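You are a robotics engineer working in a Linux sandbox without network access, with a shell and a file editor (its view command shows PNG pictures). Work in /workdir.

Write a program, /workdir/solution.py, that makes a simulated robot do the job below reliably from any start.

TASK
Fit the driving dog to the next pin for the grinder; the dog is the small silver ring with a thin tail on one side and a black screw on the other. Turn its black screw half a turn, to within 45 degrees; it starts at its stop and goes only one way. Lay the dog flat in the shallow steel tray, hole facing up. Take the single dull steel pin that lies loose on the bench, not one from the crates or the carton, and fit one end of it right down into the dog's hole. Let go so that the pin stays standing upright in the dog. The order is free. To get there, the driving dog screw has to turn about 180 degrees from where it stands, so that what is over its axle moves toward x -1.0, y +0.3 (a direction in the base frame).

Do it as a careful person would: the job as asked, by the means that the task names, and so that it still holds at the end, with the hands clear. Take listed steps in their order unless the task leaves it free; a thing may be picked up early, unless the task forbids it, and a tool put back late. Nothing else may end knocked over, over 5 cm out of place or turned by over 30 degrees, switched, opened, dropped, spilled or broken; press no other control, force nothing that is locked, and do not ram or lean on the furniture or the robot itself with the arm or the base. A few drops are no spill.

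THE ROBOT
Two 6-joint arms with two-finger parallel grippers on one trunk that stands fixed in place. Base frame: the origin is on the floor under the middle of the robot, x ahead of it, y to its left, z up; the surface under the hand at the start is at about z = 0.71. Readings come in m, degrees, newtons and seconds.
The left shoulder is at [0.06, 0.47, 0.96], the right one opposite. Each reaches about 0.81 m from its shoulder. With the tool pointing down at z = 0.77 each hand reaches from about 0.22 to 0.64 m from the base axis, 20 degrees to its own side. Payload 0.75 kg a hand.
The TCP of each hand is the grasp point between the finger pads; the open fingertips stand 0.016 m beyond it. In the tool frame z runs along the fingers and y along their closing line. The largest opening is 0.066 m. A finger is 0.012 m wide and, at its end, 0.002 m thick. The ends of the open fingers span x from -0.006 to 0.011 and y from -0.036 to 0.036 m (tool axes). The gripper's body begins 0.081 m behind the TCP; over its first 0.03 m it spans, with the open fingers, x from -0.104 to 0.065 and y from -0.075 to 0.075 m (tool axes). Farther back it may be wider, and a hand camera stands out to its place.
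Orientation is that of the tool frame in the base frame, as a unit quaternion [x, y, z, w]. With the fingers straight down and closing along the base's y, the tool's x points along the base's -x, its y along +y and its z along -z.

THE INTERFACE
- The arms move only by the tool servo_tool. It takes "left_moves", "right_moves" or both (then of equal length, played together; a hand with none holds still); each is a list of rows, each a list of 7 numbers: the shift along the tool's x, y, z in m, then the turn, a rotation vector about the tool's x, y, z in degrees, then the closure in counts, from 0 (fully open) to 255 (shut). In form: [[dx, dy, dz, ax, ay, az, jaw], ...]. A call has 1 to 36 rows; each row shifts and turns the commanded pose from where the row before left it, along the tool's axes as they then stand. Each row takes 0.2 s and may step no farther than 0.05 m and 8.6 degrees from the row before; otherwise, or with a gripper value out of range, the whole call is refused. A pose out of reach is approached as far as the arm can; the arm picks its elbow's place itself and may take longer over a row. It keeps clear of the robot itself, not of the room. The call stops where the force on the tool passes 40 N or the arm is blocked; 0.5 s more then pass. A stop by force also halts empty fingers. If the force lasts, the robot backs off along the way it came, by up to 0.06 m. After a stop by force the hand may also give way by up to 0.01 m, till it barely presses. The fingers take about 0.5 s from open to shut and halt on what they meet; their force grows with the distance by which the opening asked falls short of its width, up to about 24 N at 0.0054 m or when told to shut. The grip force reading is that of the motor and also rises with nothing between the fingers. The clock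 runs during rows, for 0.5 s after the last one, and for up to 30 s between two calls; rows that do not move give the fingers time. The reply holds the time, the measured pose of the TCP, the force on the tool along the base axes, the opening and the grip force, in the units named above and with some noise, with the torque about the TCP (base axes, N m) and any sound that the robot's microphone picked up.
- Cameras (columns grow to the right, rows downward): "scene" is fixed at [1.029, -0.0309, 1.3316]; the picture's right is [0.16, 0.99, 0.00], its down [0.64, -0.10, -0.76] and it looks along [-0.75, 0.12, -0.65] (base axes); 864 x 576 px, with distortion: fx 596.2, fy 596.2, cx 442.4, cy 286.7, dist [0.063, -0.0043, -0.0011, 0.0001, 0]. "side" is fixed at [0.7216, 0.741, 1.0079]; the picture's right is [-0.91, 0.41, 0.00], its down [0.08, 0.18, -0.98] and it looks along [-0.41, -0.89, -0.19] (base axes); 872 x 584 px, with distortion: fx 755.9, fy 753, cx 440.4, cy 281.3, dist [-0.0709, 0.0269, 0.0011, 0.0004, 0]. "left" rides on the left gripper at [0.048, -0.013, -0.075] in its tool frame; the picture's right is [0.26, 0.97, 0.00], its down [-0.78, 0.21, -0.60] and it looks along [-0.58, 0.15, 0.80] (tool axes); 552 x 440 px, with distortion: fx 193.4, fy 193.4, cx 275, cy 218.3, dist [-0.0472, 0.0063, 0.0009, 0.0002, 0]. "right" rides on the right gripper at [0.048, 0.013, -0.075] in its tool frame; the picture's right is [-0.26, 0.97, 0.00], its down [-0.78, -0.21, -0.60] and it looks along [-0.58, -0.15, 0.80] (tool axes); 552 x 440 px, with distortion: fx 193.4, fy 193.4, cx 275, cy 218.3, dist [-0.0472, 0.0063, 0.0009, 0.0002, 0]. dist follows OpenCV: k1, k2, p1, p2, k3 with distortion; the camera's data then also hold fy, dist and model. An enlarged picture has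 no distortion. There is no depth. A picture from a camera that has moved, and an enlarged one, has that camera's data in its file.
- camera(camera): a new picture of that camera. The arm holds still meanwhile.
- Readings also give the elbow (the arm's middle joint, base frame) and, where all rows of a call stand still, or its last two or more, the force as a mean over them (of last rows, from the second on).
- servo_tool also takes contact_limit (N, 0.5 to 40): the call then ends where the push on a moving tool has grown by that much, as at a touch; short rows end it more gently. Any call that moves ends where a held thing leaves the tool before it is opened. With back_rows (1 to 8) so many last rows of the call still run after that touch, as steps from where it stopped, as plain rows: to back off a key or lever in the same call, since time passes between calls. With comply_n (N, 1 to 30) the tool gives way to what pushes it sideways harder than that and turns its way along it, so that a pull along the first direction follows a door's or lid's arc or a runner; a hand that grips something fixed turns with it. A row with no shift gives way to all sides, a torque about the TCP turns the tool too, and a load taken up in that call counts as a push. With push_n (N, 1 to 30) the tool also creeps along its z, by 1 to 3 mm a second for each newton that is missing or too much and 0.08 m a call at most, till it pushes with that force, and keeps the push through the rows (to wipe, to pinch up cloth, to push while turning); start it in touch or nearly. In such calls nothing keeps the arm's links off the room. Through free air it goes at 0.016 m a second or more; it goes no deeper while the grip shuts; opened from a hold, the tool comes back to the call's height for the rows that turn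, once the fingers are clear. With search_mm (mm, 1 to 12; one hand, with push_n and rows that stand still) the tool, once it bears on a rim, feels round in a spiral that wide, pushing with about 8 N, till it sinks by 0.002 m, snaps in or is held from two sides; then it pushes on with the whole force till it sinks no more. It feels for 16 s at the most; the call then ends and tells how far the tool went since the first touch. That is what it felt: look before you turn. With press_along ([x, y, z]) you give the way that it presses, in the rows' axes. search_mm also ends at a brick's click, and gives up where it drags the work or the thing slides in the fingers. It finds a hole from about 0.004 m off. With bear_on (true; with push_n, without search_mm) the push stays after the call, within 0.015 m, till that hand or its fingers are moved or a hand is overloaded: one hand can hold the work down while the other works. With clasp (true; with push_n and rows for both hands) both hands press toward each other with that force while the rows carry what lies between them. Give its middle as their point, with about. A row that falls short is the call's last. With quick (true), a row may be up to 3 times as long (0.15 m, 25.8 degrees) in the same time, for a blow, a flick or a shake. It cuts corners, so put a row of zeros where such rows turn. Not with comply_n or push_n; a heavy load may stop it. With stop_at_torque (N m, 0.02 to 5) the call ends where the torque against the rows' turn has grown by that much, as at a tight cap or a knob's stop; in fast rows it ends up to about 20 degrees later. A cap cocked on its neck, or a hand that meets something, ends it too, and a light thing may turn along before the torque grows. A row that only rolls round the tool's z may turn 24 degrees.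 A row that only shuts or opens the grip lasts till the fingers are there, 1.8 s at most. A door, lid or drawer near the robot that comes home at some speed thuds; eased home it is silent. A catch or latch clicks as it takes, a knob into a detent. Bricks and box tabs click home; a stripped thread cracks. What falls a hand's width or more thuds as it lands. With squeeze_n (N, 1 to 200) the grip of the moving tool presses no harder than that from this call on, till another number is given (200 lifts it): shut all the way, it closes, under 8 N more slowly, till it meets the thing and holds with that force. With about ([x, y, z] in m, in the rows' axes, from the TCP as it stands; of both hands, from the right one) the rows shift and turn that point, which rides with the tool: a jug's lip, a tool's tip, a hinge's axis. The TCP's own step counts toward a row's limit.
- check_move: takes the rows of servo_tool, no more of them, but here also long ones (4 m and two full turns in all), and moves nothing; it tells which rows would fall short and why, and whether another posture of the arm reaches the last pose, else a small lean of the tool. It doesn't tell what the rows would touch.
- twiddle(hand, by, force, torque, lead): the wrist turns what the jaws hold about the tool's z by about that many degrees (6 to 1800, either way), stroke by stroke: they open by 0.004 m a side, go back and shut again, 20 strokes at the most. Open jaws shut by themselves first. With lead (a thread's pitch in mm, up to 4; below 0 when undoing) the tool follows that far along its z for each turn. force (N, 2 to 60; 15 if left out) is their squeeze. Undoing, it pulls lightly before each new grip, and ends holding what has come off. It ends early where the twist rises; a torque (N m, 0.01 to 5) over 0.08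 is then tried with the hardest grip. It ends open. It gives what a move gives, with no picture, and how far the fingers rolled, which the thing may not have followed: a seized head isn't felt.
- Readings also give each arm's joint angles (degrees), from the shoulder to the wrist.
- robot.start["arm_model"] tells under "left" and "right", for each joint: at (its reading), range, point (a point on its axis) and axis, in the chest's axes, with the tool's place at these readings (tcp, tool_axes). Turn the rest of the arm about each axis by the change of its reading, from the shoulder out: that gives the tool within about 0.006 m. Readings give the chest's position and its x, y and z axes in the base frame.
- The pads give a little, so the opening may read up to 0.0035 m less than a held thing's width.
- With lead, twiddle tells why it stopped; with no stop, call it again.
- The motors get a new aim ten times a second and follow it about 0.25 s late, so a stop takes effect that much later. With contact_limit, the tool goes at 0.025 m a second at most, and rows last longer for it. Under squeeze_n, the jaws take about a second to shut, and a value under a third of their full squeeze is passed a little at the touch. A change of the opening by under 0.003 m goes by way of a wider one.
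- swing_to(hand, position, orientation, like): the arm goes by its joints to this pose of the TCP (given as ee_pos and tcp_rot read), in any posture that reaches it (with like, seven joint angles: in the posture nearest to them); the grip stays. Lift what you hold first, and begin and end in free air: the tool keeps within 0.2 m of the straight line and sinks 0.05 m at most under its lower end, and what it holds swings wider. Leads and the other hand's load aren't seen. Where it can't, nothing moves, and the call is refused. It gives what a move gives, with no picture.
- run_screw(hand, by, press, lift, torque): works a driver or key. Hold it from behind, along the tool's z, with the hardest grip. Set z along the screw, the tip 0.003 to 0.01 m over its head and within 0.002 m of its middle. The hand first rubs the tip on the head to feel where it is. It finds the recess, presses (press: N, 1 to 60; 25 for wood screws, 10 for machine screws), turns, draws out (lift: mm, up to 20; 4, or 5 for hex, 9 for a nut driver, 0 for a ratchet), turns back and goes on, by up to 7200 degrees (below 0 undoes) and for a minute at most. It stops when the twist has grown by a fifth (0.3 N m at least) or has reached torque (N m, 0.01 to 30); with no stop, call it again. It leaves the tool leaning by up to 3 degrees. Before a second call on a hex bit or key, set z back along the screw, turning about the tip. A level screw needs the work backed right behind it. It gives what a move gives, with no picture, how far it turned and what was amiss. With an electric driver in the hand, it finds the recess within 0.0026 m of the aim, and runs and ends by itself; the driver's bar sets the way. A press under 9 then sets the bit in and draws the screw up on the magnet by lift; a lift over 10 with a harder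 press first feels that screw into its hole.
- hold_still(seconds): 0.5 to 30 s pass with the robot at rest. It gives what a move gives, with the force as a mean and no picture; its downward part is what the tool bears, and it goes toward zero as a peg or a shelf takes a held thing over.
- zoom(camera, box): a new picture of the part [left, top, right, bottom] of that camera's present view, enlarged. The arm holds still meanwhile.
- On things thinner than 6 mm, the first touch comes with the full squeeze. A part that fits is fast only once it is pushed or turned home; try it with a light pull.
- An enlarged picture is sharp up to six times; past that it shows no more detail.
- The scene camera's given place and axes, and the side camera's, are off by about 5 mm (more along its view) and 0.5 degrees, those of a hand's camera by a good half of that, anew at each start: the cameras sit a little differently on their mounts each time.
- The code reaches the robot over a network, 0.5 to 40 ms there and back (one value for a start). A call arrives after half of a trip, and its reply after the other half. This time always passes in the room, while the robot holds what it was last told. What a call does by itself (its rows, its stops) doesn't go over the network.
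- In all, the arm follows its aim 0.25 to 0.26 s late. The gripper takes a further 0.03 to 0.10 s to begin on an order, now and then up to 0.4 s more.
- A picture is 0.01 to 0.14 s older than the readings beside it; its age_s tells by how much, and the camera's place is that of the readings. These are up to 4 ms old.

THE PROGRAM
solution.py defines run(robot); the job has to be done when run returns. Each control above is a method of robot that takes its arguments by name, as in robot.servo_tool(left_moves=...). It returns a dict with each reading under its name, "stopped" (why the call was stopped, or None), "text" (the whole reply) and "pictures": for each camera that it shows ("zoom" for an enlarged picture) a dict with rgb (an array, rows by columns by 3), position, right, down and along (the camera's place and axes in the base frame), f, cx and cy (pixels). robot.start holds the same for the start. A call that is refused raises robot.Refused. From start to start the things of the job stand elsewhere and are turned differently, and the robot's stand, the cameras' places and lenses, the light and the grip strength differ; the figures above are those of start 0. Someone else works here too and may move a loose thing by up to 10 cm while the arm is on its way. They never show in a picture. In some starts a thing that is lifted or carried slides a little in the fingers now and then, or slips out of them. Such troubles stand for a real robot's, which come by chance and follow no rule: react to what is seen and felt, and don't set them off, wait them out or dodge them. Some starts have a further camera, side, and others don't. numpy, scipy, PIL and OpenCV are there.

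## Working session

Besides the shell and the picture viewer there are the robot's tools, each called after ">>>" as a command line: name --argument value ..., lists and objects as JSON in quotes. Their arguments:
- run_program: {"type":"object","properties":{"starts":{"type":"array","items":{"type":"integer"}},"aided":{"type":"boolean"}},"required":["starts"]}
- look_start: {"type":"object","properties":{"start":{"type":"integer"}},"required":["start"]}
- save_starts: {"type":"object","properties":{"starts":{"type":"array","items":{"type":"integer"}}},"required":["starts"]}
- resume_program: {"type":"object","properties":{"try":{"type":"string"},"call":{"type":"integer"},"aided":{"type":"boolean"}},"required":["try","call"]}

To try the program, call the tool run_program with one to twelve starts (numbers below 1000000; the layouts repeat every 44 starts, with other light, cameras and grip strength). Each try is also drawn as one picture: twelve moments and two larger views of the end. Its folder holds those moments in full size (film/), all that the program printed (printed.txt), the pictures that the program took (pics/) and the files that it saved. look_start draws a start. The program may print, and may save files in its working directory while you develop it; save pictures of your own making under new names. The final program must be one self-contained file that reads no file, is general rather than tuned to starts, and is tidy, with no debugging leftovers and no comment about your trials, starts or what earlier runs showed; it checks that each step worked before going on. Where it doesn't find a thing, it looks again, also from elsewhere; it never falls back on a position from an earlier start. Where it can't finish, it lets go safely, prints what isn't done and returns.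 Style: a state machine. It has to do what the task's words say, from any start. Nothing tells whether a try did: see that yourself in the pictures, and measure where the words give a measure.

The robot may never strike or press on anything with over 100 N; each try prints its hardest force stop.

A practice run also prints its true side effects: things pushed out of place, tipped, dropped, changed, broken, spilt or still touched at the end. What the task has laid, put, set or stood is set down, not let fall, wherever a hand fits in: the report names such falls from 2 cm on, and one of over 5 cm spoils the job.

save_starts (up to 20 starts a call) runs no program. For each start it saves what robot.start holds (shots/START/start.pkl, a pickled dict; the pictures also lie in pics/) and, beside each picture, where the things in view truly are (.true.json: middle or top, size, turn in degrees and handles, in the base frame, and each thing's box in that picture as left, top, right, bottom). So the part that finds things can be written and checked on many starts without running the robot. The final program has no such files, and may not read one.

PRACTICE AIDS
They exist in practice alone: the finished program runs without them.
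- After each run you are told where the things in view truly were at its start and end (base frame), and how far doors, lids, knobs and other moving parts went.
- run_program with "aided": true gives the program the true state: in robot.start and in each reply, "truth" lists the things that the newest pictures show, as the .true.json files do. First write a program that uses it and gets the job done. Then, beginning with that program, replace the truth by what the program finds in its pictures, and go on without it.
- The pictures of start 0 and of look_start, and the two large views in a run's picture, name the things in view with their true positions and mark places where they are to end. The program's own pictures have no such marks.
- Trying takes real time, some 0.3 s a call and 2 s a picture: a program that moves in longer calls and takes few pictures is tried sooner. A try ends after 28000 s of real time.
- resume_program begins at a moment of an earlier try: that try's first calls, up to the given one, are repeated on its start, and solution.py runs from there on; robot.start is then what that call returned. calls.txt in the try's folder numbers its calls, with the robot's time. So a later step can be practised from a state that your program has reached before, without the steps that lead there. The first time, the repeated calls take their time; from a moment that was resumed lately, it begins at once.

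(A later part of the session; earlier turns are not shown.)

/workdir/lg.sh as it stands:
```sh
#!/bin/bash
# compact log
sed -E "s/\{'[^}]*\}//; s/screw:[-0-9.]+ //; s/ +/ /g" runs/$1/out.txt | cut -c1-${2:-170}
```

```bash
cd /workdir/dev; cat vision.py; cat shapes.py
```

```text
from shapes import *
from collections import namedtuple

# --------------------------------------------------------------------------- vision

Fit = namedtuple("Fit", "pose quality seen covariance")
DOWNWARD = np.diag([1., -1, -1])
BINS = 12
BENCH = 0.71


class View:
    """A picture with its camera, and the solids known to stand in the camera's way."""

    def __init__(self, image, frame, focus, centre, lens=(0, 0, 0, 0, 0), screens=()):
        self.image, self.frame, self.lens, self.screens = image, frame, lens, list(screens)
        self.focus, self.centre = np.asarray(focus, float), np.asarray(centre, float)
        self.size = np.array(image.shape[1::-1])
        self.slopes = {}

    @classmethod
    def of(cls, picture):
        axes = Rotation.from_matrix(np.column_stack([picture[k] for k in ("right", "down", "along")])).as_matrix()
        return cls(np.asarray(picture["rgb"], np.float32), pose(picture["position"], axes),
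                   (picture["f"], picture.get("fy", picture["f"])), (picture["cx"], picture["cy"]),
                   picture.get("dist", (0, 0, 0, 0, 0)))

    @property
    def eye(self):
        return self.frame[:3, 3]

    def project(self, points):
        local = (points - self.eye) @ self.frame[:3, :3]
        x, y = np.moveaxis(local[..., :2] / np.maximum(local[..., 2:], 1e-3), -1, 0)
        k1, k2, p1, p2, k3 = self.lens
        r = np.minimum(x * x + y * y, 4)
        gain = 1 + r * (k1 + r * (k2 + r * k3)) + 2 * p1 * np.clip(y, -2, 2) + 2 * p2 * np.clip(x, -2, 2)
        return np.stack([x * gain + p2 * r, y * gain + p1 * r], -1) * self.focus + self.centre

    def holds(self, pixels, border=3):
        return ((pixels > border) & (pixels < self.size - 1 - border)).all(axis=-1)

    def flattened(self, axes, middle, half, step):
        """The picture redrawn on the plane through a point, at so many metres a pixel."""
        half = np.ceil(np.asarray(half) / step)
        grid = np.stack(np.meshgrid(np.arange(-half[0], half[0] + 1), np.arange(-half[1], half[1] + 1)), -1)
        source = self.project(middle + step * grid @ axes[:, :2].T).astype(np.float32)
        shrink = step * self.focus[0] / np.linalg.norm(middle - self.eye)
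        image = cv2.GaussianBlur(self.image, (0, 0), max(0.3, 0.4 * shrink))
        local = (middle - self.eye) @ axes
        return View(cv2.remap(image, source, None, cv2.INTER_CUBIC, borderMode=cv2.BORDER_REPLICATE),
                    pose(self.eye, axes), [local[2] / step] * 2, half - local[:2] / step, screens=self.screens)

    def from_above(self, height, step):
        return self.flattened(DOWNWARD, np.array([0.47, 0, BENCH + height]), (0.45, 0.8), step)

    def slope(self, blur):
        """The picture's gradients, in units of what a plain surface shows."""
        if blur not in self.slopes:
            image = cv2.GaussianBlur(self.image, (0, 0), blur)
            gx, gy = (cv2.Scharr(image, -1, *order) / 32 for order in ((1, 0), (0, 1)))
            plain = np.percentile(np.sqrt((gx[::3, ::3] ** 2 + gy[::3, ::3] ** 2).sum(-1)), 35) + 0.25
            self.slopes[blur] = gx / plain, gy / plain
        return self.slopes[blur]

    def edge_maps(self):
        """For each direction, how surely an edge facing that way passes each pixel."""
        gx, gy = self.slope(0.8)
        maps = []
        for phase in np.arange(BINS) * np.pi / BINS:
            c, s = math.cos(phase), math.sin(phase)
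            across = contrast(gx, gy, c, s)
            beside = [cv2.warpAffine(across, np.float32([[1, 0, k * c], [0, 1, k * s]]), across.shape[::-1])
                      for k in (-1, 1)]
            ridge = certainty(across) * (across > 0.9 * np.maximum(*beside))
            maps.append(cv2.GaussianBlur(cv2.dilate(ridge, cv2.getStructuringElement(cv2.MORPH_CROSS, (3, 3))), (0, 0), 0.9))
        return maps

    def outline(self, model, T):
        """A model's visible edge samples: own points, pixels and normals, and the share not screened off."""
        eye = apply(inv(T), self.eye)
        edges = model.edges(eye)
        for solid in model.solids:
            edges = edges[~solid.hides(eye, edges[:, :3])]
        points = apply(T, edges[:, :3])
        pixels = self.project(points)
        free = self.holds(pixels)
        for solid in self.screens:
            free &= ~solid.hides(self.eye, points)
        along = unit(self.project(points + 1e-4 * edges[:, 3:] @ T[:3, :3].T) - pixels)
        return edges[free, :3], pixels[free], along[free, ::-1] * (1, -1), free.mean()

    def crossings(self, pixels, normals, reach, blur):
        """Where edges cross each normal within reach, and how surely."""
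        steps = np.arange(-reach - 1, reach + 2, dtype=float)
        line = pixels[:, None] + steps[:, None] * normals[:, None]
        aside = blur * 2 * normals[:, None, ::-1] * (1, -1)
        gx, gy = (sum(cv2.remap(g, (line + k * aside).astype(np.float32), None, cv2.INTER_CUBIC) for k in (-1, 0, 1)) / 3
                  for g in self.slope(blur))
        profile = contrast(gx, gy, normals[:, 0, None, None], normals[:, 1, None, None])
        before, here, after = profile[:, :-2], profile[:, 1:-1], profile[:, 2:]
        peak = (here > before) & (here >= after)
        where = steps[1:-1] + peak * 0.5 * (after - before) / np.maximum(2 * here - before - after, 1e-6)
        return where, peak * certainty(1.5 * here)


def contrast(gx, gy, c, s):
    across, along = (np.sqrt(np.einsum("...k,...k", g, g)) for g in (gx * c + gy * s, gy * c - gx * s))
    return np.maximum(across - along, 0) * (along < 0.5 * across)


def certainty(strength):
    return strength ** 2 / (strength ** 2 + 7)


def search(view, model, guesses, reach, keep, crowding=0.0):
    """Slide each guess over a flattened view; the best-matching poses with their scores."""
    step = ((guesses[0][:3, 3] - view.eye) @ view.frame[:3, 2]) / view.focus[0]
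    r = int(np.ceil(reach / step))
    maps = [np.pad(m, r) for m in view.edge_maps()]
    clutter = np.max(maps, axis=0)
    found = []
    for T in guesses:
        _, pixels, normals, seen = view.outline(model, T)
        if len(pixels) < 12:
            continue
        bins = np.round(np.arctan2(normals[:, 1], normals[:, 0]) * BINS / np.pi).astype(int) % BINS
        score = np.zeros((2 * r + 1, 2 * r + 1), np.float32)
        for (u, v), k in zip(np.round(pixels).astype(int), bins):
            score += maps[k][v:v + 2 * r + 1, u:u + 2 * r + 1]
        score *= seen ** 0.3 / len(pixels)
        if crowding:
            halo = view.project(apply(T, model.halo))
            for u, v in np.round(halo[view.holds(halo)]).astype(int):
                score -= crowding / len(halo) * clutter[v:v + 2 * r + 1, u:u + 2 * r + 1]
        _, best, _, where = cv2.minMaxLoc(score)
        depth = (T[:3, 3] - view.eye) @ view.frame[:3, 2]
        found.append((best, pose(view.frame[:3, :2] @ (np.array(where) - r) * depth / view.focus[0]) @ T))
    return sorted(found, key=lambda item: -item[0])[:keep]


def refine(view, model, T, prior, spread, widths=(6, 4, 3, 2, 1.5, 1, 1, 0.8)):
    """Pull a pose onto the picture's edges. The spread (mm and degrees, own axes) ties it to the prior."""
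    tie = 1 / np.asarray(spread, float) ** 2
    nudges = [pose(1e-4 * e) for e in np.eye(3)] + [turn(0.1 * e) for e in np.eye(3)]
    for width in widths:
        points, pixels, normals, seen = view.outline(model, T)
        if len(points) < 12:
            return Fit(T, 0.0, seen, np.diag(1 / tie))
        where, sure = view.crossings(pixels, normals, int(2.5 * width + 1), 1.8 if width > 2 else 1.0)
        J = np.column_stack([10 * ((view.project(apply(T @ n, points)) - pixels) * normals).sum(1) for n in nudges])
        away = offset(np.eye(4), inv(prior) @ T)
        step = np.zeros(6)
        for _ in range(4):
            pull = sure * np.exp(-0.5 * ((where - (J @ step)[:, None]) / width) ** 2)
            support = pull.max(axis=1)
            pull = pull ** 2 / ((pull ** 2).sum(axis=1, keepdims=True) + 0.08) / (1 + width ** 2)
            covariance = np.linalg.inv((J.T * pull.sum(1)) @ J + np.diag(tie))
            step = covariance @ (J.T @ (pull * where).sum(1) - tie * away)
        T = T @ pose(step[:3] / 1000) @ turn(step[3:])
    to_base = np.kron(np.eye(2), T[:3, :3])
    return Fit(T, float(support.mean()), seen, to_base @ covariance @ to_base.T)


def locate(view, model, guess, spread, reach, yaws=(0,)):
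    """Find a model within reach of a guess."""
    middle = guess[:3, 3]
    ray = unit(middle - view.eye)
    axes = (swing(view.frame[:3, 2], ray) @ view.frame)[:3, :3]
    size = np.linalg.norm(model.bounds, axis=1).max()
    coarse = view.flattened(axes, middle, [1.5 * size + reach] * 2, max(size / 110, reach / 120))
    scatter = np.random.default_rng(0).uniform(-1.6, 1.6, (max(60 // len(yaws), 1), 6)) * spread
    scatter[0] = 0
    guesses = [pose(ray * (ray @ guess[:3, :3] @ d[:3]) / 1000) @ guess @ turn(yaw * EZ) @ turn(d[3:])
               for yaw in yaws for d in scatter]

    def settled(T):
        prior = guess @ turn(heading((inv(guess) @ T)[:3, 0]) * EZ) if len(yaws) > 1 else guess
        return refine(view, model, T, prior, spread)

    def merit(fit):
        return fit.quality * fit.seen ** 0.2

    best = max([settled(guess)] + [settled(T) for _, T in search(coarse, model, guesses, reach, 4)], key=merit)
    shaken = [best.pose @ turn(sign * min(spread[k], 3) * np.eye(3)[k - 3]) for k in (4, 5) for sign in (-1, 1)]
    shaken += [pose(sign * 0.025 * (middle - view.eye)) @ best.pose for sign in (-1, 1)]
    return max([best] + [settled(T) for T in shaken], key=merit)


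def candidates(view, model, count=4):
    """The likeliest separate places of a thing lying on the bench, with their scores."""
    places = corners((0.25, 0.45, 0.65), np.arange(-0.4, 0.5, 0.2), [BENCH + model.REST])
    guesses = [flat(*place, yaw) for place in places for yaw in np.arange(0, model.period, model.yaw_step)]
    level = view.from_above(model.REST, 0.0015)
    level.screens = []
    chosen = []
    for score, T in search(level, model, guesses, 0.1, 400, crowding=0.8):
        if all(gap(T, other)[0] > 0.04 for _, other in chosen) and view.outline(model, T)[3] > 0.6:
            chosen.append((score, T))
        if len(chosen) == count:
            break
    return chosen


def red_bins(view):
    """Boxes round whatever is red and stands tall on the bench."""
    step, red = 0.005, True
    for height in (0.075, 0.01):
        level = view.from_above(height, step)
        red = red & (level.image[..., 0] > 12 + 1.8 * level.image[..., 1:].max(axis=-1))
    boxes = []
    for outline in cv2.findContours(red.astype(np.uint8), cv2.RETR_EXTERNAL, cv2.CHAIN_APPROX_SIMPLE)[0]:
        if cv2.contourArea(outline) * step ** 2 > 0.002:
            ground = level.eye[:2] + (outline[:, 0] - level.centre) * (step, -step)
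            (x, y), (long, wide), yaw = cv2.minAreaRect(ground.astype(np.float32))
            box = Solid.box((-long / 2, long / 2), (-wide / 2, wide / 2), (0, 0.12))
            boxes.append(box.grown(0.012).moved(flat(x, y, BENCH, yaw)))
    return boxes


def consensus(normals, values, errors):
    """The point that agrees best with planes of given errors, paying little heed to those that stand out."""
    weights = 1 / errors
    for tolerance in np.geomspace(40, 2, 12):
        point = np.linalg.lstsq(normals * weights[:, None], values * weights, rcond=None)[0]
        weights = 1 / np.hypot(errors, (normals @ point - values) / tolerance)
    return point
from kin import *
from scipy.spatial import ConvexHull

# --------------------------------------------------------------------------- shapes


def segment(a, b, count):
    """Sample points along a straight edge, each with its tangent."""
    a, b = np.asarray(a, float), np.asarray(b, float)
    s = (np.arange(count)[:, None] + 0.5) / count
    return np.hstack([a + s * (b - a), np.tile(unit(b - a), (count, 1))])


def circle(axis, at, radius, count):
    """Sample points round an axis through the origin, each with its tangent."""
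    phase = np.linspace(0, 2 * np.pi, count, endpoint=False)[:, None]
    spoke = np.cos(phase) * EY + np.sin(phase) * np.cross(axis, EY)
    return np.hstack([at * axis + radius * spoke, np.cross(axis, spoke)])


def flanks(axis, start, end, radius, count, eye):
    """The two lines that bound a cylinder as seen from the eye."""
    across = eye - (eye @ axis) * axis
    ratio = radius / max(np.linalg.norm(across), radius)
    front = unit(across)
    side = np.cross(axis, front) * np.sqrt(1 - ratio ** 2)
    feet = [radius * (ratio * front + sign * side) for sign in (-1, 1)]
    return np.vstack([segment(foot + start * axis, foot + end * axis, count) for foot in feet])


def corners(xs, ys, zs):
    return np.array([(x, y, z) for x in xs for y in ys for z in zs], float)


class Solid:
    """A convex body, as the half-spaces that bound it."""

    def __init__(self, planes):
        self.planes = planes

    @classmethod
    def around(cls, points):
        return cls(np.unique(ConvexHull(points).equations.round(7), axis=0))

    @classmethod
    def box(cls, *spans):
        low, high = np.sort(spans).T
        return cls(np.column_stack([np.vstack([np.eye(3), -np.eye(3)]), np.r_[-high, low]]))

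    @classmethod
    def rod(cls, axis, start, end, radius, bevel=0.0):
        rings = [(start, radius - bevel), (start + bevel, radius), (end - bevel, radius), (end, radius - bevel)]
        return cls.around(np.vstack([circle(axis, at, r, 20)[:, :3] for at, r in rings])).grown(-0.0001)

    def moved(self, T):
        return Solid(self.planes @ inv(T))

    def grown(self, margin):
        return Solid(self.planes - (0, 0, 0, margin))

    def hides(self, eye, points):
        outside = points @ self.planes[:, :3].T + self.planes[:, 3]
        rate = (eye - points) @ self.planes[:, :3].T + 1e-12
        cut = -outside / rate
        return np.where(rate < 0, cut, 0).max(axis=1, initial=0) < np.where(rate > 0, cut, 1).min(axis=1, initial=1)


class Dog:
    """Origin in the middle of the ring, x toward the screw, z along the hole."""

    name = "dog"
    RING, REST, WIDTH, WEIGHT = 0.017, 0.007, 0.034, 0.9
    TAIL, TAIL_END = 0.0035, -0.050
    HEAD, HEAD_START, HEAD_END = 0.0067, 0.023, 0.034
    period, yaw_step, SURE = 360, 8, 0.4
    bounds = corners((TAIL_END, HEAD_END), (-RING, RING), (-REST, REST))
    solids = [Solid.rod(EZ, -REST, REST, RING, 0.001), Solid.rod(EX, TAIL_END, HEAD_START, TAIL - 0.0005),
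              Solid.rod(EX, HEAD_START, HEAD_END, HEAD - 0.0003)]
    boxes = [Solid.box((-RING, RING), (-RING, RING), (-REST, REST)),
             Solid.box((TAIL_END, HEAD_END), (-HEAD, HEAD), (-HEAD, HEAD))]
    core = np.vstack([circle(EZ, 0, RING, 12), segment((TAIL_END - 0.004, 0, 0), (HEAD_END + 0.006, 0, 0), 10)])[:, :3]
    rims = np.vstack([circle(EZ, s * z, r, n) for s in (-1, 1) for z, r, n in
                      ((0.007, 0.016, 36), (0.006, 0.017, 36), (0.007, 0.007, 20))]
                     + [circle(EX, TAIL_END, TAIL - 0.0005, 8), circle(EX, HEAD_START, HEAD - 0.0002, 18),
                        circle(EX, HEAD_END, HEAD - 0.0002, 18)])
    halo = np.vstack([segment((-0.06, s * 0.018, 0), (-0.03, s * 0.018, 0), 3) for s in (-1, 1)]
                     + [segment((-0.03, s * 0.04, 0), (0.05, s * 0.04, 0), 6) for s in (-1, 1)]
                     + [segment((x, -0.012, 0), (x, 0.012, 0), 4) for x in (-0.066, 0.054)])[:, :3]

    def edges(self, eye):
        return np.vstack([self.rims, flanks(EZ, -0.006, 0.006, self.RING, 5, eye),
                          flanks(EX, self.TAIL_END + 0.001, -self.RING, self.TAIL, 12, eye),
                          flanks(EX, self.HEAD_START, self.HEAD_END, self.HEAD, 6, eye)])


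class Pin:
    """Origin in the middle, x along the pin."""

    name = "pin"
    HALF, REST, WIDTH, WEIGHT = 0.075, 0.006, 0.012, 1.3
    period, yaw_step, SURE = 180, 1.5, 0.45
    bounds = corners((-HALF, HALF), (-REST, REST), (-REST, REST))
    solids = [Solid.rod(EX, -HALF, HALF, REST, 0.001)]
    boxes = [Solid.box((-HALF, HALF), (-REST, REST), (-REST, REST))]
    core = np.outer(np.linspace(-HALF, HALF, 16), EX)
    rims = np.vstack([circle(EX, x, 0.005, 16) for x in (-HALF, HALF)])
    halo = np.vstack([segment((-0.08, y, 0), (0.08, y, 0), 6) for y in (-0.03, -0.02, 0.02, 0.03)]
                     + [segment((x, -0.012, 0), (x, 0.012, 0), 6) for x in (-0.092, 0.092)])[:, :3]

    def edges(self, eye):
        return np.vstack([self.rims, flanks(EX, 0.001 - self.HALF, self.HALF - 0.001, self.REST, 40, eye)])


class Overrun:
    """The pin's flanks carried on beyond its ends, where a real pin shows no edges."""

    solids = []

    def edges(self, eye):
        return np.vstack([flanks(EX, s * (Pin.HALF + 0.004), s * (Pin.HALF + 0.018), Pin.REST, 8, eye) for s in (-1, 1)])


class Tray:
    """Origin in the middle of the rim, x along the long side."""

    name = "tray"
    LONG, WIDE, WALL, REST, FLOOR = 0.1, 0.065, 0.003, 0.025, 0.003
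    period, yaw_step, SURE = 180, 1.5, 0.45
    bounds = corners((-LONG, LONG), (-WIDE, WIDE), (-REST, 0))
    solids = [Solid.around(bounds).grown(-0.002)]
    boxes = [Solid.box((-LONG, LONG), (WIDE - WALL, WIDE), (-REST, 0)),
             Solid.box((LONG - WALL, LONG), (-WIDE, WIDE), (-REST, 0))]
    boxes += [wall.moved(turn(180 * EZ)) for wall in boxes]
    halo = circle(EZ, 0, 1, 24)[:, :3] * (0.17, 0.135, 0)

    def edges(self, eye):
        lines = []
        for inset, z in ((0.0003, -0.0003), (self.WALL - 0.0003, -0.0003), (0.0005, 0.001 - self.REST)):
            x, y = self.LONG - inset, self.WIDE - inset
            for s in (-1, 1):
                lines += [segment((0.008 - x, s * y, z), (x - 0.008, s * y, z), 14),
                          segment((s * x, 0.008 - y, z), (s * x, y - 0.008, z), 10)]
        return np.vstack(lines)

    def depth_inside(self, points):
        """How far points, in the tray's frame, lie within its walls."""
        return (np.array([self.LONG, self.WIDE]) - self.WALL - abs(points[..., :2])).min(axis=-1)


class Fingers:
    """The two fingers at a given opening, in the tool frame."""

    TIP = np.array([(-1.3, -0.25, 16), (8.5, -0.15, 16.2), (8.5, 1.35, 16.2), (-1.3, 1.35, 16)]) / 1000
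    KNEE = np.array([(-17, 4.1, -28), (17.8, 2.75, -28), (17.8, 19.9, -28), (-17, 19.9, -28)]) / 1000
    ROOT = corners((-0.029, 0.027), (0.007, 0.026), (-0.044, -0.056))
    PARTS = [Solid.around(np.vstack([TIP, KNEE])), Solid.around(np.vstack([KNEE, ROOT]))]

    def __init__(self, opening):
        self.sides = [pose((0, s * opening / 2, 0), np.diag([1, s, 1])) for s in (-1, 1)]
        self.solids = [part.grown(-0.0003).moved(side) for part in self.PARTS for side in self.sides]
        self.bounds = corners((-0.008, 0.012), (-opening / 2 - 0.006, opening / 2 + 0.006), (0, 0.016))

    def edges(self, eye):
        lines = [(self.TIP[0], self.TIP[1], 8)] + [(a, a + 0.5 * (b - a), 12) for a, b in zip(self.TIP, self.KNEE)]
        return np.vstack([segment(apply(side, a), apply(side, b), n) for a, b, n in lines for side in self.sides])

    def skin(self):
        points = np.vstack([*np.linspace(self.TIP, self.KNEE, 7), self.ROOT[::2]])
        return np.vstack([apply(side, points) for side in self.sides])


DOG, PIN, TRAY = Dog(), Pin(), Tray()
```

```bash
cd /workdir; ./lg.sh 025_start40 230 | grep -E "seat|dipped|crept|gauge|==" | sed -n 10,120p
```

```text
== GRIP t=59 [0.0659, 0.0659] dog:[0.305, -0.127, 0.717],y-80.0,t0,0.71 pin:[0.375, -0.222, 0.716],y180.0,t0,0.71
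== CHOOSE t=70 [0.0659, 0.0328] dog:[0.304, -0.127, 0.754],y-80.0,t0,0.747 pin:[0.375, -0.222, 0.716],y180.0,t0,0.71
== OFFER_SCREW t=70 [0.0659, 0.0328] dog:[0.304, -0.127, 0.754],y-80.0,t0,0.747 pin:[0.375, -0.222, 0.716],y180.0,t0,0.71
== TURN_SCREW t=84 [0.0659, 0.0328] dog:[0.298, -0.088, 0.752],y90.0,t25,0.732 pin:[0.375, -0.222, 0.716],y180.0,t0,0.71
== CHOOSE t=146 [0.0659, 0.0328] dog:[0.3, -0.088, 0.754],y90.0,t24,0.734 pin:[0.375, -0.222, 0.716],y180.0,t0,0.71
== LAY_DOG t=146 [0.0659, 0.0328] dog:[0.3, -0.088, 0.754],y90.0,t24,0.734 pin:[0.375, -0.222, 0.716],y180.0,t0,0.71
== CHOOSE t=179 [0.0659, 0.0659] dog:[0.46, -0.075, 0.721],y20.0,t0,0.714 pin:[0.375, -0.222, 0.716],y180.0,t0,0.71
== REACH t=179 [0.0659, 0.0659] dog:[0.46, -0.075, 0.721],y20.0,t0,0.714 pin:[0.375, -0.222, 0.716],y180.0,t0,0.71
== GRIP t=185 [0.0659, 0.0659] dog:[0.46, -0.075, 0.721],y20.0,t0,0.714 pin:[0.375, -0.222, 0.716],y180.0,t0,0.71
== CHOOSE t=197 [0.0659, 0.0112] dog:[0.46, -0.075, 0.721],y20.0,t0,0.714 pin:[0.374, -0.223, 0.753],y180.0,t1,0.747
== AIM_PIN t=197 [0.0659, 0.0112] dog:[0.46, -0.075, 0.721],y20.0,t0,0.714 pin:[0.374, -0.223, 0.753],y180.0,t1,0.747
== ENTER t=214 [0.0659, 0.0112] dog:[0.46, -0.075, 0.721],y20.0,t0,0.714 pin:[0.477, -0.068, 0.834],y137.0,t90,0.759
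 gauge [-2.8 -1.13 15.06] expected [-0.62 0.28 13.89] residuals [ 0.01 -0.06 0.02 0.08] lean [1.76 1.16] [-0. -0.]
 gauge [-0.61 1.2 14.34] expected [ 1.66 2.87 13.3 ] residuals [-0.05 0.31 -0.09 -0.19] lean [-0.46 -0.07] [-0. -0.]
 crept 9 [0.12 0.15] [ 0.05 0.42 -0.15 -0.04 -0.03 0.05]
 dipped [-1.04 -0.81 -3.43] dog:[0.46, -0.075, 0.721],y20.0,t0,0.714 pin:[0.475, -0.068, 0.8],y-140.0,t89,0.724
== SEAT t=245 [0.0659, 0.0112] dog:[0.46, -0.075, 0.721],y20.0,t0,0.714 pin:[0.475, -0.068, 0.8],y-140.0,t89,0.724
 seat [ 0.67 2.61 -3.18] dog:[0.46, -0.073, 0.721],y20.0,t0,0.714 pin:[0.476, -0.067, 0.8],y65.0,t90,0.724
 seat [ 1.12 2.86 -3.8 ] dog:[0.461, -0.073, 0.721],y20.0,t0,0.714 pin:[0.476, -0.067, 0.799],y59.0,t91,0.724
 seat [ 0.69 2.22 -3.77] dog:[0.46, -0.073, 0.721],y20.0,t0,0.714 pin:[0.476, -0.067, 0.799],y55.0,t91,0.724
 seat [ 0.97 2.51 -3.74] dog:[0.46, -0.073, 0.721],y20.0,t0,0.714 pin:[0.476, -0.067, 0.799],y58.0,t91,0.724
 seat [ 1.2 2.73 -3.76] dog:[0.461, -0.073, 0.721],y20.0,t0,0.714 pin:[0.476, -0.067, 0.799],y48.0,t91,0.724
 seat [ 1.25 2.64 -3.78] dog:[0.461, -0.073, 0.721],y20.0,t0,0.714 pin:[0.476, -0.067, 0.799],y62.0,t91,0.724
 seat [ 1.88 3.64 -3.75] dog:[0.461, -0.072, 0.721],y21.0,t0,0.714 pin:[0.476, -0.066, 0.799],y56.0,t91,0.724
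 seat [ 1.85 3.68 -3.7 ] dog:[0.461, -0.072, 0.721],y21.0,t0,0.714 pin:[0.476, -0.067, 0.799],y55.0,t91,0.724
 seat [ 2.03 3.8 -3.82] dog:[0.461, -0.072, 0.721],y21.0,t0,0.714 pin:[0.476, -0.066, 0.799],y59.0,t91,0.724
 seat [ 2.08 3.86 -3.82] dog:[0.461, -0.072, 0.721],y21.0,t0,0.714 pin:[0.476, -0.066, 0.799],y60.0,t91,0.724
 seat [ 2.05 3.79 -3.82] dog:[0.461, -0.072, 0.721],y21.0,t0,0.714 pin:[0.476, -0.066, 0.799],y58.0,t91,0.724
 seat [ 2.06 3.87 -3.81] dog:[0.461, -0.072, 0.721],y21.0,t0,0.714 pin:[0.476, -0.066, 0.799],y61.0,t91,0.724
 seat [ 1.93 3.58 -3.83] dog:[0.461, -0.072, 0.721],y21.0,t0,0.714 pin:[0.476, -0.067, 0.799],y57.0,t91,0.724
 seat [ 1.96 3.57 -3.82] dog:[0.461, -0.072, 0.721],y21.0,t0,0.714 pin:[0.476, -0.067, 0.799],y60.0,t91,0.724
 seat [ 1.9 3.74 -3.8 ] dog:[0.461, -0.072, 0.721],y21.0,t0,0.714 pin:[0.476, -0.067, 0.799],y55.0,t91,0.724
 seat [ 1.89 3.55 -3.8 ] dog:[0.461, -0.072, 0.721],y21.0,t0,0.714 pin:[0.476, -0.067, 0.799],y60.0,t91,0.724
 seat [ 1.92 3.68 -3.82] dog:[0.461, -0.072, 0.721],y21.0,t0,0.714 pin:[0.476, -0.067, 0.799],y59.0,t91,0.724
 seat [ 1.87 3.72 -3.8 ] dog:[0.461, -0.072, 0.721],y21.0,t0,0.714 pin:[0.476, -0.067, 0.799],y58.0,t91,0.724
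 seat [ 1.93 3.62 -3.81] dog:[0.461, -0.072, 0.721],y21.0,t0,0.714 pin:[0.476, -0.067, 0.799],y61.0,t91,0.724
 seat [ 1.92 3.72 -3.85] dog:[0.461, -0.072, 0.721],y21.0,t0,0.714 pin:[0.476, -0.066, 0.799],y56.0,t91,0.724
== ENTER t=277 [0.0659, 0.0112] dog:[0.461, -0.072, 0.721],y21.0,t0,0.714 pin:[0.476, -0.066, 0.812],y62.0,t91,0.737
 gauge [-1.61 -1.84 12.24] expected [ 2.15 2.17 11.64] residuals [ 0.02 -0.1 0.04 0.09] lean [ 0.68 -0.38] [-0. -0.]
 crept 6 [ 0.1 -0.15] [-0.01 0.4 -0.03 -0.06 -0.01 0.08]
 dipped [-1.38 -0.68 -2.58] dog:[0.461, -0.072, 0.721],y21.0,t0,0.714 pin:[0.475, -0.066, 0.801],y-90.0,t90,0.726
== SEAT t=300 [0.0659, 0.0112] dog:[0.461, -0.072, 0.721],y21.0,t0,0.714 pin:[0.475, -0.066, 0.801],y-90.0,t90,0.726
 seat [-0.9 0.63 -5.51] dog:[0.461, -0.072, 0.721],y21.0,t0,0.714 pin:[0.475, -0.065, 0.798],y-17.0,t90,0.723
 seat [ 0.59 1.73 -4.55] dog:[0.461, -0.071, 0.721],y21.0,t0,0.714 pin:[0.476, -0.065, 0.799],y16.0,t91,0.724
 seat [ 0.77 1.62 -4.44] dog:[0.461, -0.071, 0.721],y21.0,t0,0.714 pin:[0.477, -0.065, 0.799],y37.0,t91,0.724
 seat [ 0.34 2.42 -4.59] dog:[0.461, -0.07, 0.721],y21.0,t0,0.714 pin:[0.476, -0.064, 0.799],y26.0,t91,0.724
 seat [ 0.63 2.53 -4.58] dog:[0.461, -0.07, 0.721],y21.0,t0,0.714 pin:[0.476, -0.065, 0.799],y32.0,t91,0.724
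 seat [ 0.72 2.68 -4.6 ] dog:[0.461, -0.07, 0.721],y21.0,t0,0.714 pin:[0.476, -0.065, 0.799],y38.0,t91,0.724
 seat [ 0.78 2.77 -4.49] dog:[0.461, -0.07, 0.721],y21.0,t0,0.714 pin:[0.476, -0.065, 0.799],y34.0,t91,0.724
 seat [ 0.74 2.86 -4.55] dog:[0.461, -0.07, 0.721],y21.0,t0,0.714 pin:[0.476, -0.065, 0.799],y36.0,t92,0.724
 seat [ 1.18 3.09 -4.42] dog:[0.462, -0.07, 0.721],y21.0,t0,0.714 pin:[0.476, -0.064, 0.799],y30.0,t92,0.724
 seat [ 1.15 3.02 -4.33] dog:[0.462, -0.07, 0.721],y21.0,t0,0.714 pin:[0.476, -0.064, 0.799],y32.0,t92,0.724
 seat [ 1.3 2.91 -4.46] dog:[0.462, -0.07, 0.721],y21.0,t0,0.714 pin:[0.476, -0.065, 0.799],y43.0,t92,0.724
 seat [ 1.37 3.07 -4.36] dog:[0.462, -0.07, 0.721],y21.0,t0,0.714 pin:[0.476, -0.064, 0.799],y33.0,t91,0.724
 seat [ 1.28 2.92 -4.35] dog:[0.462, -0.07, 0.721],y21.0,t0,0.714 pin:[0.476, -0.064, 0.799],y35.0,t92,0.724
 seat [ 1.36 2.99 -4.44] dog:[0.462, -0.07, 0.721],y21.0,t0,0.714 pin:[0.476, -0.064, 0.799],y31.0,t92,0.724
 seat [ 1.19 3.02 -4.36] dog:[0.462, -0.07, 0.721],y21.0,t0,0.714 pin:[0.476, -0.064, 0.799],y33.0,t92,0.724
 seat [ 1.24 3. -4.32] dog:[0.462, -0.07, 0.721],y21.0,t0,0.714 pin:[0.476, -0.064, 0.799],y37.0,t92,0.724
 seat [ 1.49 3.18 -4.37] dog:[0.462, -0.07, 0.721],y21.0,t0,0.714 pin:[0.477, -0.064, 0.799],y38.0,t91,0.724
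 seat [ 1.27 2.97 -4.36] dog:[0.462, -0.07, 0.721],y21.0,t0,0.714 pin:[0.476, -0.064, 0.799],y31.0,t92,0.724
 seat [ 1.23 2.95 -4.44] dog:[0.462, -0.07, 0.721],y21.0,t0,0.714 pin:[0.476, -0.064, 0.799],y35.0,t92,0.724
 seat [ 1.32 3.06 -4.37] dog:[0.462, -0.07, 0.721],y21.0,t0,0.714 pin:[0.476, -0.064, 0.799],y35.0,t92,0.724
== ENTER t=332 [0.0659, 0.0112] dog:[0.462, -0.07, 0.721],y21.0,t0,0.714 pin:[0.475, -0.065, 0.812],y37.0,t91,0.736
 gauge [-1.29 -3.1 12.78] expected [ 3.24 3.06 11.2 ] residuals [-0.06 0.42 -0.12 -0.25] lean [0.21 0.05] [-0. -0.]
 gauge [-0.47 0.38 14.39] expected [ 4.05 6.47 12.98] residuals [-0.01 0.06 -0.01 -0. ] lean [-0.11 -0.05] [-0. -0.]
 crept 1 [ 0.08 -0.04] [-0.03 0.37 -0.18 -0.09 0. 0.08]
 dipped [-0.2 -0.63 -2.75] dog:[0.462, -0.07, 0.721],y21.0,t0,0.714 pin:[0.477, -0.064, 0.8],y-89.0,t90,0.725
== SEAT t=348 [0.0659, 0.0112] dog:[0.462, -0.07, 0.721],y21.0,t0,0.714 pin:[0.477, -0.064, 0.8],y-89.0,t90,0.725
 seat [ 0.49 1.3 -3.53] dog:[0.462, -0.069, 0.721],y21.0,t0,0.714 pin:[0.477, -0.063, 0.799],y26.0,t91,0.724
 seat [-0.11 1.2 -3.5 ] dog:[0.462, -0.069, 0.721],y21.0,t0,0.714 pin:[0.477, -0.063, 0.799],y17.0,t91,0.724
 seat [ 0.16 1.63 -3.59] dog:[0.462, -0.069, 0.721],y21.0,t0,0.714 pin:[0.477, -0.063, 0.799],y32.0,t91,0.724
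 seat [ 0.82 2.49 -3.49] dog:[0.462, -0.069, 0.721],y21.0,t0,0.714 pin:[0.477, -0.062, 0.799],y26.0,t91,0.724
 seat [ 0.66 2.48 -3.44] dog:[0.462, -0.069, 0.721],y21.0,t0,0.714 pin:[0.477, -0.063, 0.799],y32.0,t91,0.724
 seat [ 1.3 3.09 -3.53] dog:[0.463, -0.068, 0.721],y21.0,t0,0.714 pin:[0.477, -0.062, 0.799],y34.0,t91,0.724
 seat [ 1.43 3.34 -3.52] dog:[0.463, -0.068, 0.721],y21.0,t0,0.714 pin:[0.477, -0.062, 0.799],y35.0,t91,0.724
 seat [ 1.34 3.19 -3.51] dog:[0.463, -0.068, 0.721],y21.0,t0,0.714 pin:[0.477, -0.062, 0.799],y37.0,t91,0.724
 seat [ 1.58 3.34 -3.49] dog:[0.463, -0.068, 0.721],y21.0,t0,0.714 pin:[0.478, -0.062, 0.799],y41.0,t91,0.724
 seat [ 1.64 3.46 -3.34] dog:[0.463, -0.068, 0.721],y22.0,t0,0.714 pin:[0.477, -0.062, 0.799],y30.0,t91,0.724
 seat [ 1.59 3.33 -3.45] dog:[0.463, -0.068, 0.721],y22.0,t0,0.714 pin:[0.477, -0.062, 0.799],y46.0,t91,0.724
 seat [ 1.67 3.44 -3.34] dog:[0.463, -0.068, 0.721],y22.0,t0,0.714 pin:[0.477, -0.062, 0.799],y34.0,t91,0.724
 seat [ 1.66 3.44 -3.33] dog:[0.463, -0.068, 0.721],y22.0,t0,0.714 pin:[0.477, -0.062, 0.799],y37.0,t91,0.724
 seat [ 1.69 3.43 -3.41] dog:[0.463, -0.068, 0.721],y22.0,t0,0.714 pin:[0.477, -0.062, 0.799],y37.0,t91,0.724
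 seat [ 1.57 3.5 -3.37] dog:[0.463, -0.068, 0.721],y22.0,t0,0.714 pin:[0.477, -0.062, 0.799],y35.0,t91,0.724
 seat [ 1.63 3.47 -3.32] dog:[0.463, -0.068, 0.721],y22.0,t0,0.714 pin:[0.477, -0.062, 0.799],y34.0,t91,0.724
 seat [ 1.68 3.63 -3.36] dog:[0.463, -0.068, 0.721],y22.0,t0,0.714 pin:[0.477, -0.062, 0.799],y35.0,t91,0.724
 seat [ 1.67 3.48 -3.38] dog:[0.463, -0.068, 0.721],y22.0,t0,0.714 pin:[0.477, -0.062, 0.799],y39.0,t91,0.724
 seat [ 1.64 3.47 -3.36] dog:[0.463, -0.068, 0.721],y22.0,t0,0.714 pin:[0.477, -0.062, 0.799],y38.0,t91,0.724
 seat [ 1.56 3.52 -3.37] dog:[0.463, -0.068, 0.721],y22.0,t0,0.714 pin:[0.477, -0.062, 0.799],y43.0,t91,0.724
== ENTER t=380 [0.0659, 0.0112] dog:[0.463, -0.068, 0.721],y22.0,t0,0.714 pin:[0.477, -0.062, 0.812],y44.0,t91,0.737
 gauge [-1.06 -1.99 12.22] expected [ 4.47 6.06 11.47] residuals [ 0.06 -0.31 0.11 0.26] lean [0.48 0.04] [-0. -0.]
 crept 6 [-0.18 -0.03] [ 0. 0.41 -0.22 -0.08 0.05 0.07]
 dipped [ 0.24 0.71 -0.9 ] dog:[0.463, -0.068, 0.721],y22.0,t0,0.714 pin:[0.478, -0.062, 0.802],y-39.0,t90,0.727
== SEAT t=405 [0.0659, 0.0112] dog:[0.463, -0.068, 0.721],y22.0,t0,0.714 pin:[0.478, -0.062, 0.802],y-39.0,t90,0.727
 seat [ 0.56 1.32 -3.27] dog:[0.463, -0.068, 0.721],y22.0,t0,0.714 pin:[0.478, -0.061, 0.8],y9.0,t91,0.725
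 seat [ 0.62 1.56 -3.36] dog:[0.463, -0.068, 0.721],y22.0,t0,0.714 pin:[0.478, -0.061, 0.8],y12.0,t91,0.725
 seat [ 0.97 2.23 -3.3 ] dog:[0.463, -0.068, 0.721],y22.0,t0,0.714 pin:[0.477, -0.061, 0.8],y19.0,t91,0.725
 seat [ 0.96 2.2 -3.34] dog:[0.463, -0.067, 0.721],y22.0,t0,0.714 pin:[0.478, -0.061, 0.8],y22.0,t91,0.725
 seat [ 0.87 2.21 -3.12] dog:[0.463, -0.067, 0.721],y22.0,t0,0.714 pin:[0.477, -0.061, 0.8],y22.0,t91,0.725
 seat [ 1.03 2.57 -4.24] dog:[0.463, -0.067, 0.721],y22.0,t0,0.714 pin:[0.477, -0.061, 0.799],y24.0,t92,0.724
 seat [ 0.94 2.6 -4.25] dog:[0.463, -0.067, 0.721],y22.0,t0,0.714 pin:[0.478, -0.06, 0.799],y21.0,t91,0.724
 seat [ 0.71 2.4 -4.25] dog:[0.463, -0.067, 0.721],y22.0,t0,0.714 pin:[0.477, -0.061, 0.799],y26.0,t91,0.724
 seat [ 0.81 2.38 -4.25] dog:[0.463, -0.067, 0.721],y22.0,t0,0.714 pin:[0.478, -0.061, 0.799],y26.0,t91,0.724
 seat [ 0.59 2.95 -4.1 ] dog:[0.463, -0.067, 0.721],y22.0,t0,0.714 pin:[0.477, -0.06, 0.799],y21.0,t91,0.724
 seat [ 1.12 3.28 -4.22] dog:[0.464, -0.066, 0.721],y22.0,t0,0.714 pin:[0.478, -0.06, 0.799],y37.0,t92,0.724
 seat [ 1.16 3.34 -4.21] dog:[0.464, -0.066, 0.721],y22.0,t0,0.714 pin:[0.477, -0.06, 0.799],y30.0,t92,0.724
 seat [ 1.23 3.36 -4.21] dog:[0.464, -0.066, 0.721],y22.0,t0,0.714 pin:[0.478, -0.06, 0.799],y33.0,t92,0.724
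 seat [ 1.21 3.3 -4.22] dog:[0.464, -0.066, 0.721],y22.0,t0,0.714 pin:[0.477, -0.06, 0.799],y31.0,t92,0.724
 seat [ 1.24 3.42 -4.2 ] dog:[0.464, -0.066, 0.721],y22.0,t0,0.714 pin:[0.478, -0.06, 0.799],y36.0,t92,0.724
 seat [ 1.34 3.29 -4.19] dog:[0.464, -0.066, 0.721],y22.0,t0,0.714 pin:[0.478, -0.06, 0.799],y34.0,t92,0.724
 seat [ 1.27 3.53 -4. ] dog:[0.464, -0.066, 0.721],y22.0,t0,0.714 pin:[0.478, -0.06, 0.799],y30.0,t92,0.724
 seat [ 1.16 3.56 -3.98] dog:[0.464, -0.066, 0.721],y22.0,t0,0.714 pin:[0.478, -0.06, 0.799],y33.0,t92,0.724
```

```bash
cd /workdir; for s in 3 4 7 9 14 23 40; do echo "--- $s"; ./lg.sh 025_start$s 230 | grep -E "dipped|crept|== SEAT|RELEASE" | sed -E 's/dog:\[([^]]*)\],y([-0-9.]+).*pin:/y\2 /' | cut -c1-90 | awk '/== SEAT/{printf " S"; next} /RELEASE/{printf " RELEASE"; next} /crept/{printf "\n%s", $0; next} {printf " %s", $0}' | sed -E 's/ +/ /g' | cut -c1-170; echo; done
```

```text
--- 3

 crept 4 [ 0.13 -0.03] [-0.03 0.41 -0.07 0. -0.18 0.05] dipped [-0.92 0.1 -2.09] y-92.0 [0.552, 0.227, 0.801],y-81.0,t90,0.726 S
 crept 4 [-0.05 0.13] [-0.06 0.28 -0.02 -0.08 -0.14 0.08] dipped [-0.2 -0.68 -0.82] y-92.0 [0.556, 0.227, 0.803],y120.0,t90,0.728 S
 crept 13 [0.03 0.02] [-0. 0.36 -0.08 -0.01 -0.1 0.06] dipped [-0.06 -0.29 -0.17] y-92.0 [0.56, 0.228, 0.803],y-56.0,t90,0.728
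 crept 4 [-0.03 0.04] [ 0.02 0.27 -0.11 0.03 -0.08 0.04] dipped [-0.29 0.31 -1.15] y-92.0 [0.56, 0.229, 0.802],y52.0,t90,0.727 S RELEASE

--- 4

 crept 2 [-0.14 0.04] [-0.04 0.44 -0.04 -0.1 -0.15 0.15] dipped [-0.02 -0.6 -0.88] y-81.0 [0.524, -0.006, 0.803],y52.0,t87,0.728 S
 crept 4 [-0.11 0.03] [-0.04 0.28 0.08 -0.12 -0.19 0.19] dipped [-0.32 -0.24 -1.13] y-81.0 [0.525, -0.002, 0.802],y113.0,t90,0.727 S
 crept 4 [ 0.04 -0.02] [-0.01 0.42 -0.02 -0.05 -0.24 0.17] dipped [-0.86 -0.06 -0.63] y-79.0 [0.527, 0.003, 0.802],y87.0,t90,0.727
 crept 11 [-0.11 -0.12] [ 0. 0.37 0.03 0.15 -0.32 0.07] dipped [-0.82 1.11 -0.43] y-79.0 [0.527, 0.003, 0.803],y-26.0,t90,0.728
 crept 21 [ 0.1 -0.05] [ 0.09 0.32 -0.05 0.09 -0.26 0.07] dipped [-0.13 0.06 0.31] y-79.0 [0.525, 0.003, 0.804],y125.0,t90,0.729
 crept 13 [0.19 0.03] [ 0.07 0.37 -0.05 -0.02 -0.2 0.12] dipped [ 0.43 -0.4 -0.02] y-79.0 [0.526, 0.003, 0.804],y152.0,t90,0.729
 crept 6 [-0.03 -0.11] [ 0.09 0.39 -0.05 0.11 -0.25 0.04] dipped [-0.62 0.19 -1.66] y-79.0 [0.525, 0.002, 0.802],y47.0,t89,0.727 S RELEASE

--- 7

 crept 0 [-0.07 0.06] [-0.01 0.25 -0.06 -0.07 -0.05 0.08] dipped [-0.17 -0.43 -0.52] y28.0 [0.581, -0.049, 0.803],y51.0,t90,0.728
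 crept 5 [-0.07 0.11] [-0.02 0.44 -0.05 -0.08 -0.09 0.1 ] dipped [-1.24 -0.31 -2.37] y28.0 [0.581, -0.049, 0.801],y43.0,t89,0.726 S RELEASE

--- 9

 crept 5 [ 0.04 -0.15] [ 0.02 0.46 -0.09 0.07 -0.04 -0.03] dipped [-0.11 0.53 -0.38] y-90.0 [0.618, 0.187, 0.803],y83.0,t90,0.728
 crept 20 [-0.07 -0.01] [ 0. 0.38 -0.07 -0.1 -0.11 0.07] dipped [ 0.27 0.35 -0.25] y-90.0 [0.617, 0.186, 0.803],y80.0,t90,0.728
 crept 14 [-0.13 0.06] [ 0.01 0.35 -0.07 -0.05 -0.07 0.06] dipped [ 0.69 -0.46 0.34] y-90.0 [0.617, 0.187, 0.803],y16.0,t90,0.728
 crept 2 [ 0.07 -0.06] [-0.01 0.41 -0.12 -0.07 -0.11 0.07] dipped [0.43 0.72 0.26] y-90.0 [0.617, 0.188, 0.803],y69.0,t90,0.728
 crept 7 [0.02 0.05] [-0.04 0.53 -0.11 -0.13 -0.08 0.09] dipped [-1.84 0.3 -3.74] y-90.0 [0.614, 0.188, 0.799],y29.0,t90,0.724 S
 crept 3 [0.02 0.15] [-0.04 0.29 -0.06 -0.06 -0.04 0.08] dipped [ 0.94 -0.61 0.31] y-90.0 [0.62, 0.188, 0.803],y-162.0,t90,0.728
 crept 3 [ 0.07 -0.18] [-0.01 0.38 -0.06 -0.28 -0.01 0.19] dipped [ 0.01 1.32 -0.11] y-90.0 [0.619, 0.19, 0.803],y37.0,t90,0.728
 crept 13 [-0.07 0.16] [-0. 0.24 -0.12 -0.21 -0.04 0.16] dipped [-0.07 -2.08 2.96] y-90.0 [0.619, 0.187, 0.806],y-141.0,t90,0.731
 crept 3 [-0.08 0.15] [ 0.06 0.34 -0.13 -0.11 -0.07 0.11] dipped [1.49 0.3 0.5 ] y-90.0 [0.62, 0.19, 0.804],y-128.0,t90,0.728
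 crept 5 [-0.12 0.14] [ 0.07 0.3 -0.11 -0.14 -0.03 0.14] dipped [-0.38 0.13 1.48] y-90.0 [0.618, 0.19, 0.805],y-145.0,t90,0.73
 crept 7 [0.06 0.17] [ 0.03 0.28 -0.08 -0.2 0. 0.17] dipped [ 0.13 -1.27 -0.08] y-90.0 [0.619, 0.188, 0.803],y-22.0,t90,0.728
 crept 12 [-0.11 -0.12] [ 0.02 0.25 -0.02 -0.09 0.04 0.12] dipped [0.34 1.16 0.11] y-90.0 [0.62, 0.191, 0.804],y-125.0,t90,0.728
 crept 2 [ 0.11 -0.02] [ 0.05 0.47 0.01 -0.08 -0.04 0.1 ] dipped [-0.9 -0.52 -0.56] y-90.0 [0.618, 0.189, 0.803],y-153.0,t90,0.728
 crept 10 [-0.08 -0.17] [ 0.07 0.24 0.03 -0.13 0. 0.13] dipped [ 1.24 -0.21 -0.23] y-90.0 [0.62, 0.189, 0.803],y-105.0,t90,0.728
 crept 3 [0.06 0.11] [ 0.05 0.41 -0.03 -0.02 -0.06 0.05] dipped [-0.69 0.85 -0.24] y-90.0 [0.618, 0.19, 0.803],y-114.0,t90,0.728
 crept 11 [-0.14 -0.02] [ 0.09 0.53 -0.03 0.08 -0.1 0. ] dipped [-1.19 -0.48 -3.39] y-90.0 [0.618, 0.19, 0.8],y-129.0,t89,0.725 S RELEASE

--- 14

 crept 10 [ 0.04 -0.07] [ 0.1 0.56 -0.07 0.05 -0.1 0.11] dipped [-0.09 -0.32 -1.64] y-73.0 [0.485, 0.025, 0.801],y-77.0,t90,0.726 S
 crept 13 [-0.03 -0.17] [ 0.01 0.47 -0.04 0.03 -0.07 0.09] dipped [-0.68 -0.66 -2.54] y-71.0 [0.487, 0.031, 0.8],y-75.0,t90,0.725 S RELEASE

--- 23

 crept 3 [0.08 0.16] [ 0.03 0.34 -0.03 0.02 -0.17 0.12] dipped [-1.25 0.1 -2.06] y-59.0 [0.568, 0.302, 0.803],y-19.0,t89,0.728 S
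 crept 3 [0.15 0.11] [ 0. 0.16 -0.15 0.07 -0.05 0.11] dipped [ 0.12 -0.48 0.01] y-59.0 [0.569, 0.302, 0.804],y-174.0,t90,0.729
 crept 2 [-0.08 0.13] [ 0. 0.14 0.02 0.12 -0.09 0.08] dipped [-0.96 0.46 -2.92] y-59.0 [0.569, 0.303, 0.803],y-24.0,t90,0.728 S RELEASE

--- 40

 crept 9 [0.12 0.15] [ 0.05 0.42 -0.15 -0.04 -0.03 0.05] dipped [-1.04 -0.81 -3.43] y20.0 [0.475, -0.068, 0.8],y-140.0,t89,0.724 S
 crept 6 [ 0.1 -0.15] [-0.01 0.4 -0.03 -0.06 -0.01 0.08] dipped [-1.38 -0.68 -2.58] y21.0 [0.475, -0.066, 0.801],y-90.0,t90,0.726 S
 crept 1 [ 0.08 -0.04] [-0.03 0.37 -0.18 -0.09 0. 0.08] dipped [-0.2 -0.63 -2.75] y21.0 [0.477, -0.064, 0.8],y-89.0,t90,0.725 S
 crept 6 [-0.18 -0.03] [ 0. 0.41 -0.22 -0.08 0.05 0.07] dipped [ 0.24 0.71 -0.9 ] y22.0 [0.478, -0.062, 0.802],y-39.0,t90,0.727 S
 crept 11 [ 0.09 -0.03] [ 0.01 0.37 -0.27 -0.11 0.06 0.09] dipped [-1.04 -0.16 -0.11] y22.0 [0.478, -0.06, 0.803],y-67.0,t90,0.728
 crept 6 [-0.1 -0.17] [-0.07 0.38 -0.34 -0.23 0.07 0.14] dipped [1.16 0.05 0.23] y22.0 [0.48, -0.06, 0.803],y-78.0,t90,0.728
 crept 7 [-0.13 0.11] [-0.05 0.47 -0.32 -0.11 0.11 0.07] dipped [0.08 1.52 0.46] y22.0 [0.479, -0.058, 0.803],y-27.0,t90,0.728
 crept 4 [ 0.08 -0.15] [-0.06 0.47 -0.37 -0.22 0.16 0.11] dipped [-0.48 -0.85 -1.06] y22.0 [0.478, -0.061, 0.802],y-30.0,t90,0.727 S
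 crept 7 [-0.08 0.01] [-0.09 0.4 -0.19 -0.12 0.13 0.06] dipped [ 1.68 -0.12 -0.13] y23.0 [0.482, -0.058, 0.803],y-54.0,t90,0.728
 crept 13 [-0.01 -0.08] [-0.1 0.24 -0.1 -0.16 0.11 0.09] dipped [-1.73 0.36 -0.77] y23.0 [0.48, -0.057, 0.803],y-74.0,t90,0.727
 crept 4 [ 0.04 -0.16] [-0.13 0.26 -0.04 -0.06 0.12 0.05] dipped [ 0.71 -0.07 0.23] y23.0 [0.48, -0.058, 0.803],y-9.0,t91,0.728
 crept 12 [ 0.09 -0.1 ] [-0.11 0.3 0.01 -0.07 0.07 0.05] dipped [ 0.37 0.79 -0.11] y23.0 [0.48, -0.057, 0.803],y-28.0,t90,0.728
 crept 8 [-0.13 0.09] [-0.06 0.25 -0.06 -0.15 0.04 0.08] dipped [-1.36 -0.19 -0.62] y23.0 [0.478, -0.058, 0.802],y-67.0,t90,0.727
 crept 22 [-0.08 0.04] [-0.13 0.16 0.09 -0.1 0.09 0.05] dipped [ 0.83 -0.02 -0.33] y22.0 [0.479, -0.058, 0.803],y-20.0,t91,0.728
 crept 4 [ 0.01 -0.06] [-0.14 0.21 -0.14 -0.19 0.1 0.08] dipped [-1. 1.93 0.29] y22.0 [0.478, -0.056, 0.804],y-79.0,t90,0.729
 crept 14 [0.09 0.07] [-0.05 0.19 -0.03 -0.16 0.1 0.05] dipped [-0.81 -1.11 -0.79] y22.0 [0.477, -0.059, 0.802],y-46.0,t90,0.727
 crept 6 [-0.02 -0.2 ] [-0.13 0.17 -0.12 -0.25 0.16 0.07] dipped [0.38 1.48 0.28] y22.0 [0.478, -0.057, 0.803],y-62.0,t90,0.728
 crept 7 [ 0.01 -0.11] [-0.15 0.24 -0.18 -0.11 0.21 0.01] dipped [-2.36 0.29 -2.38] y22.0 [0.476, -0.059, 0.801],y-65.0,t90,0.726 S RELEASE
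```

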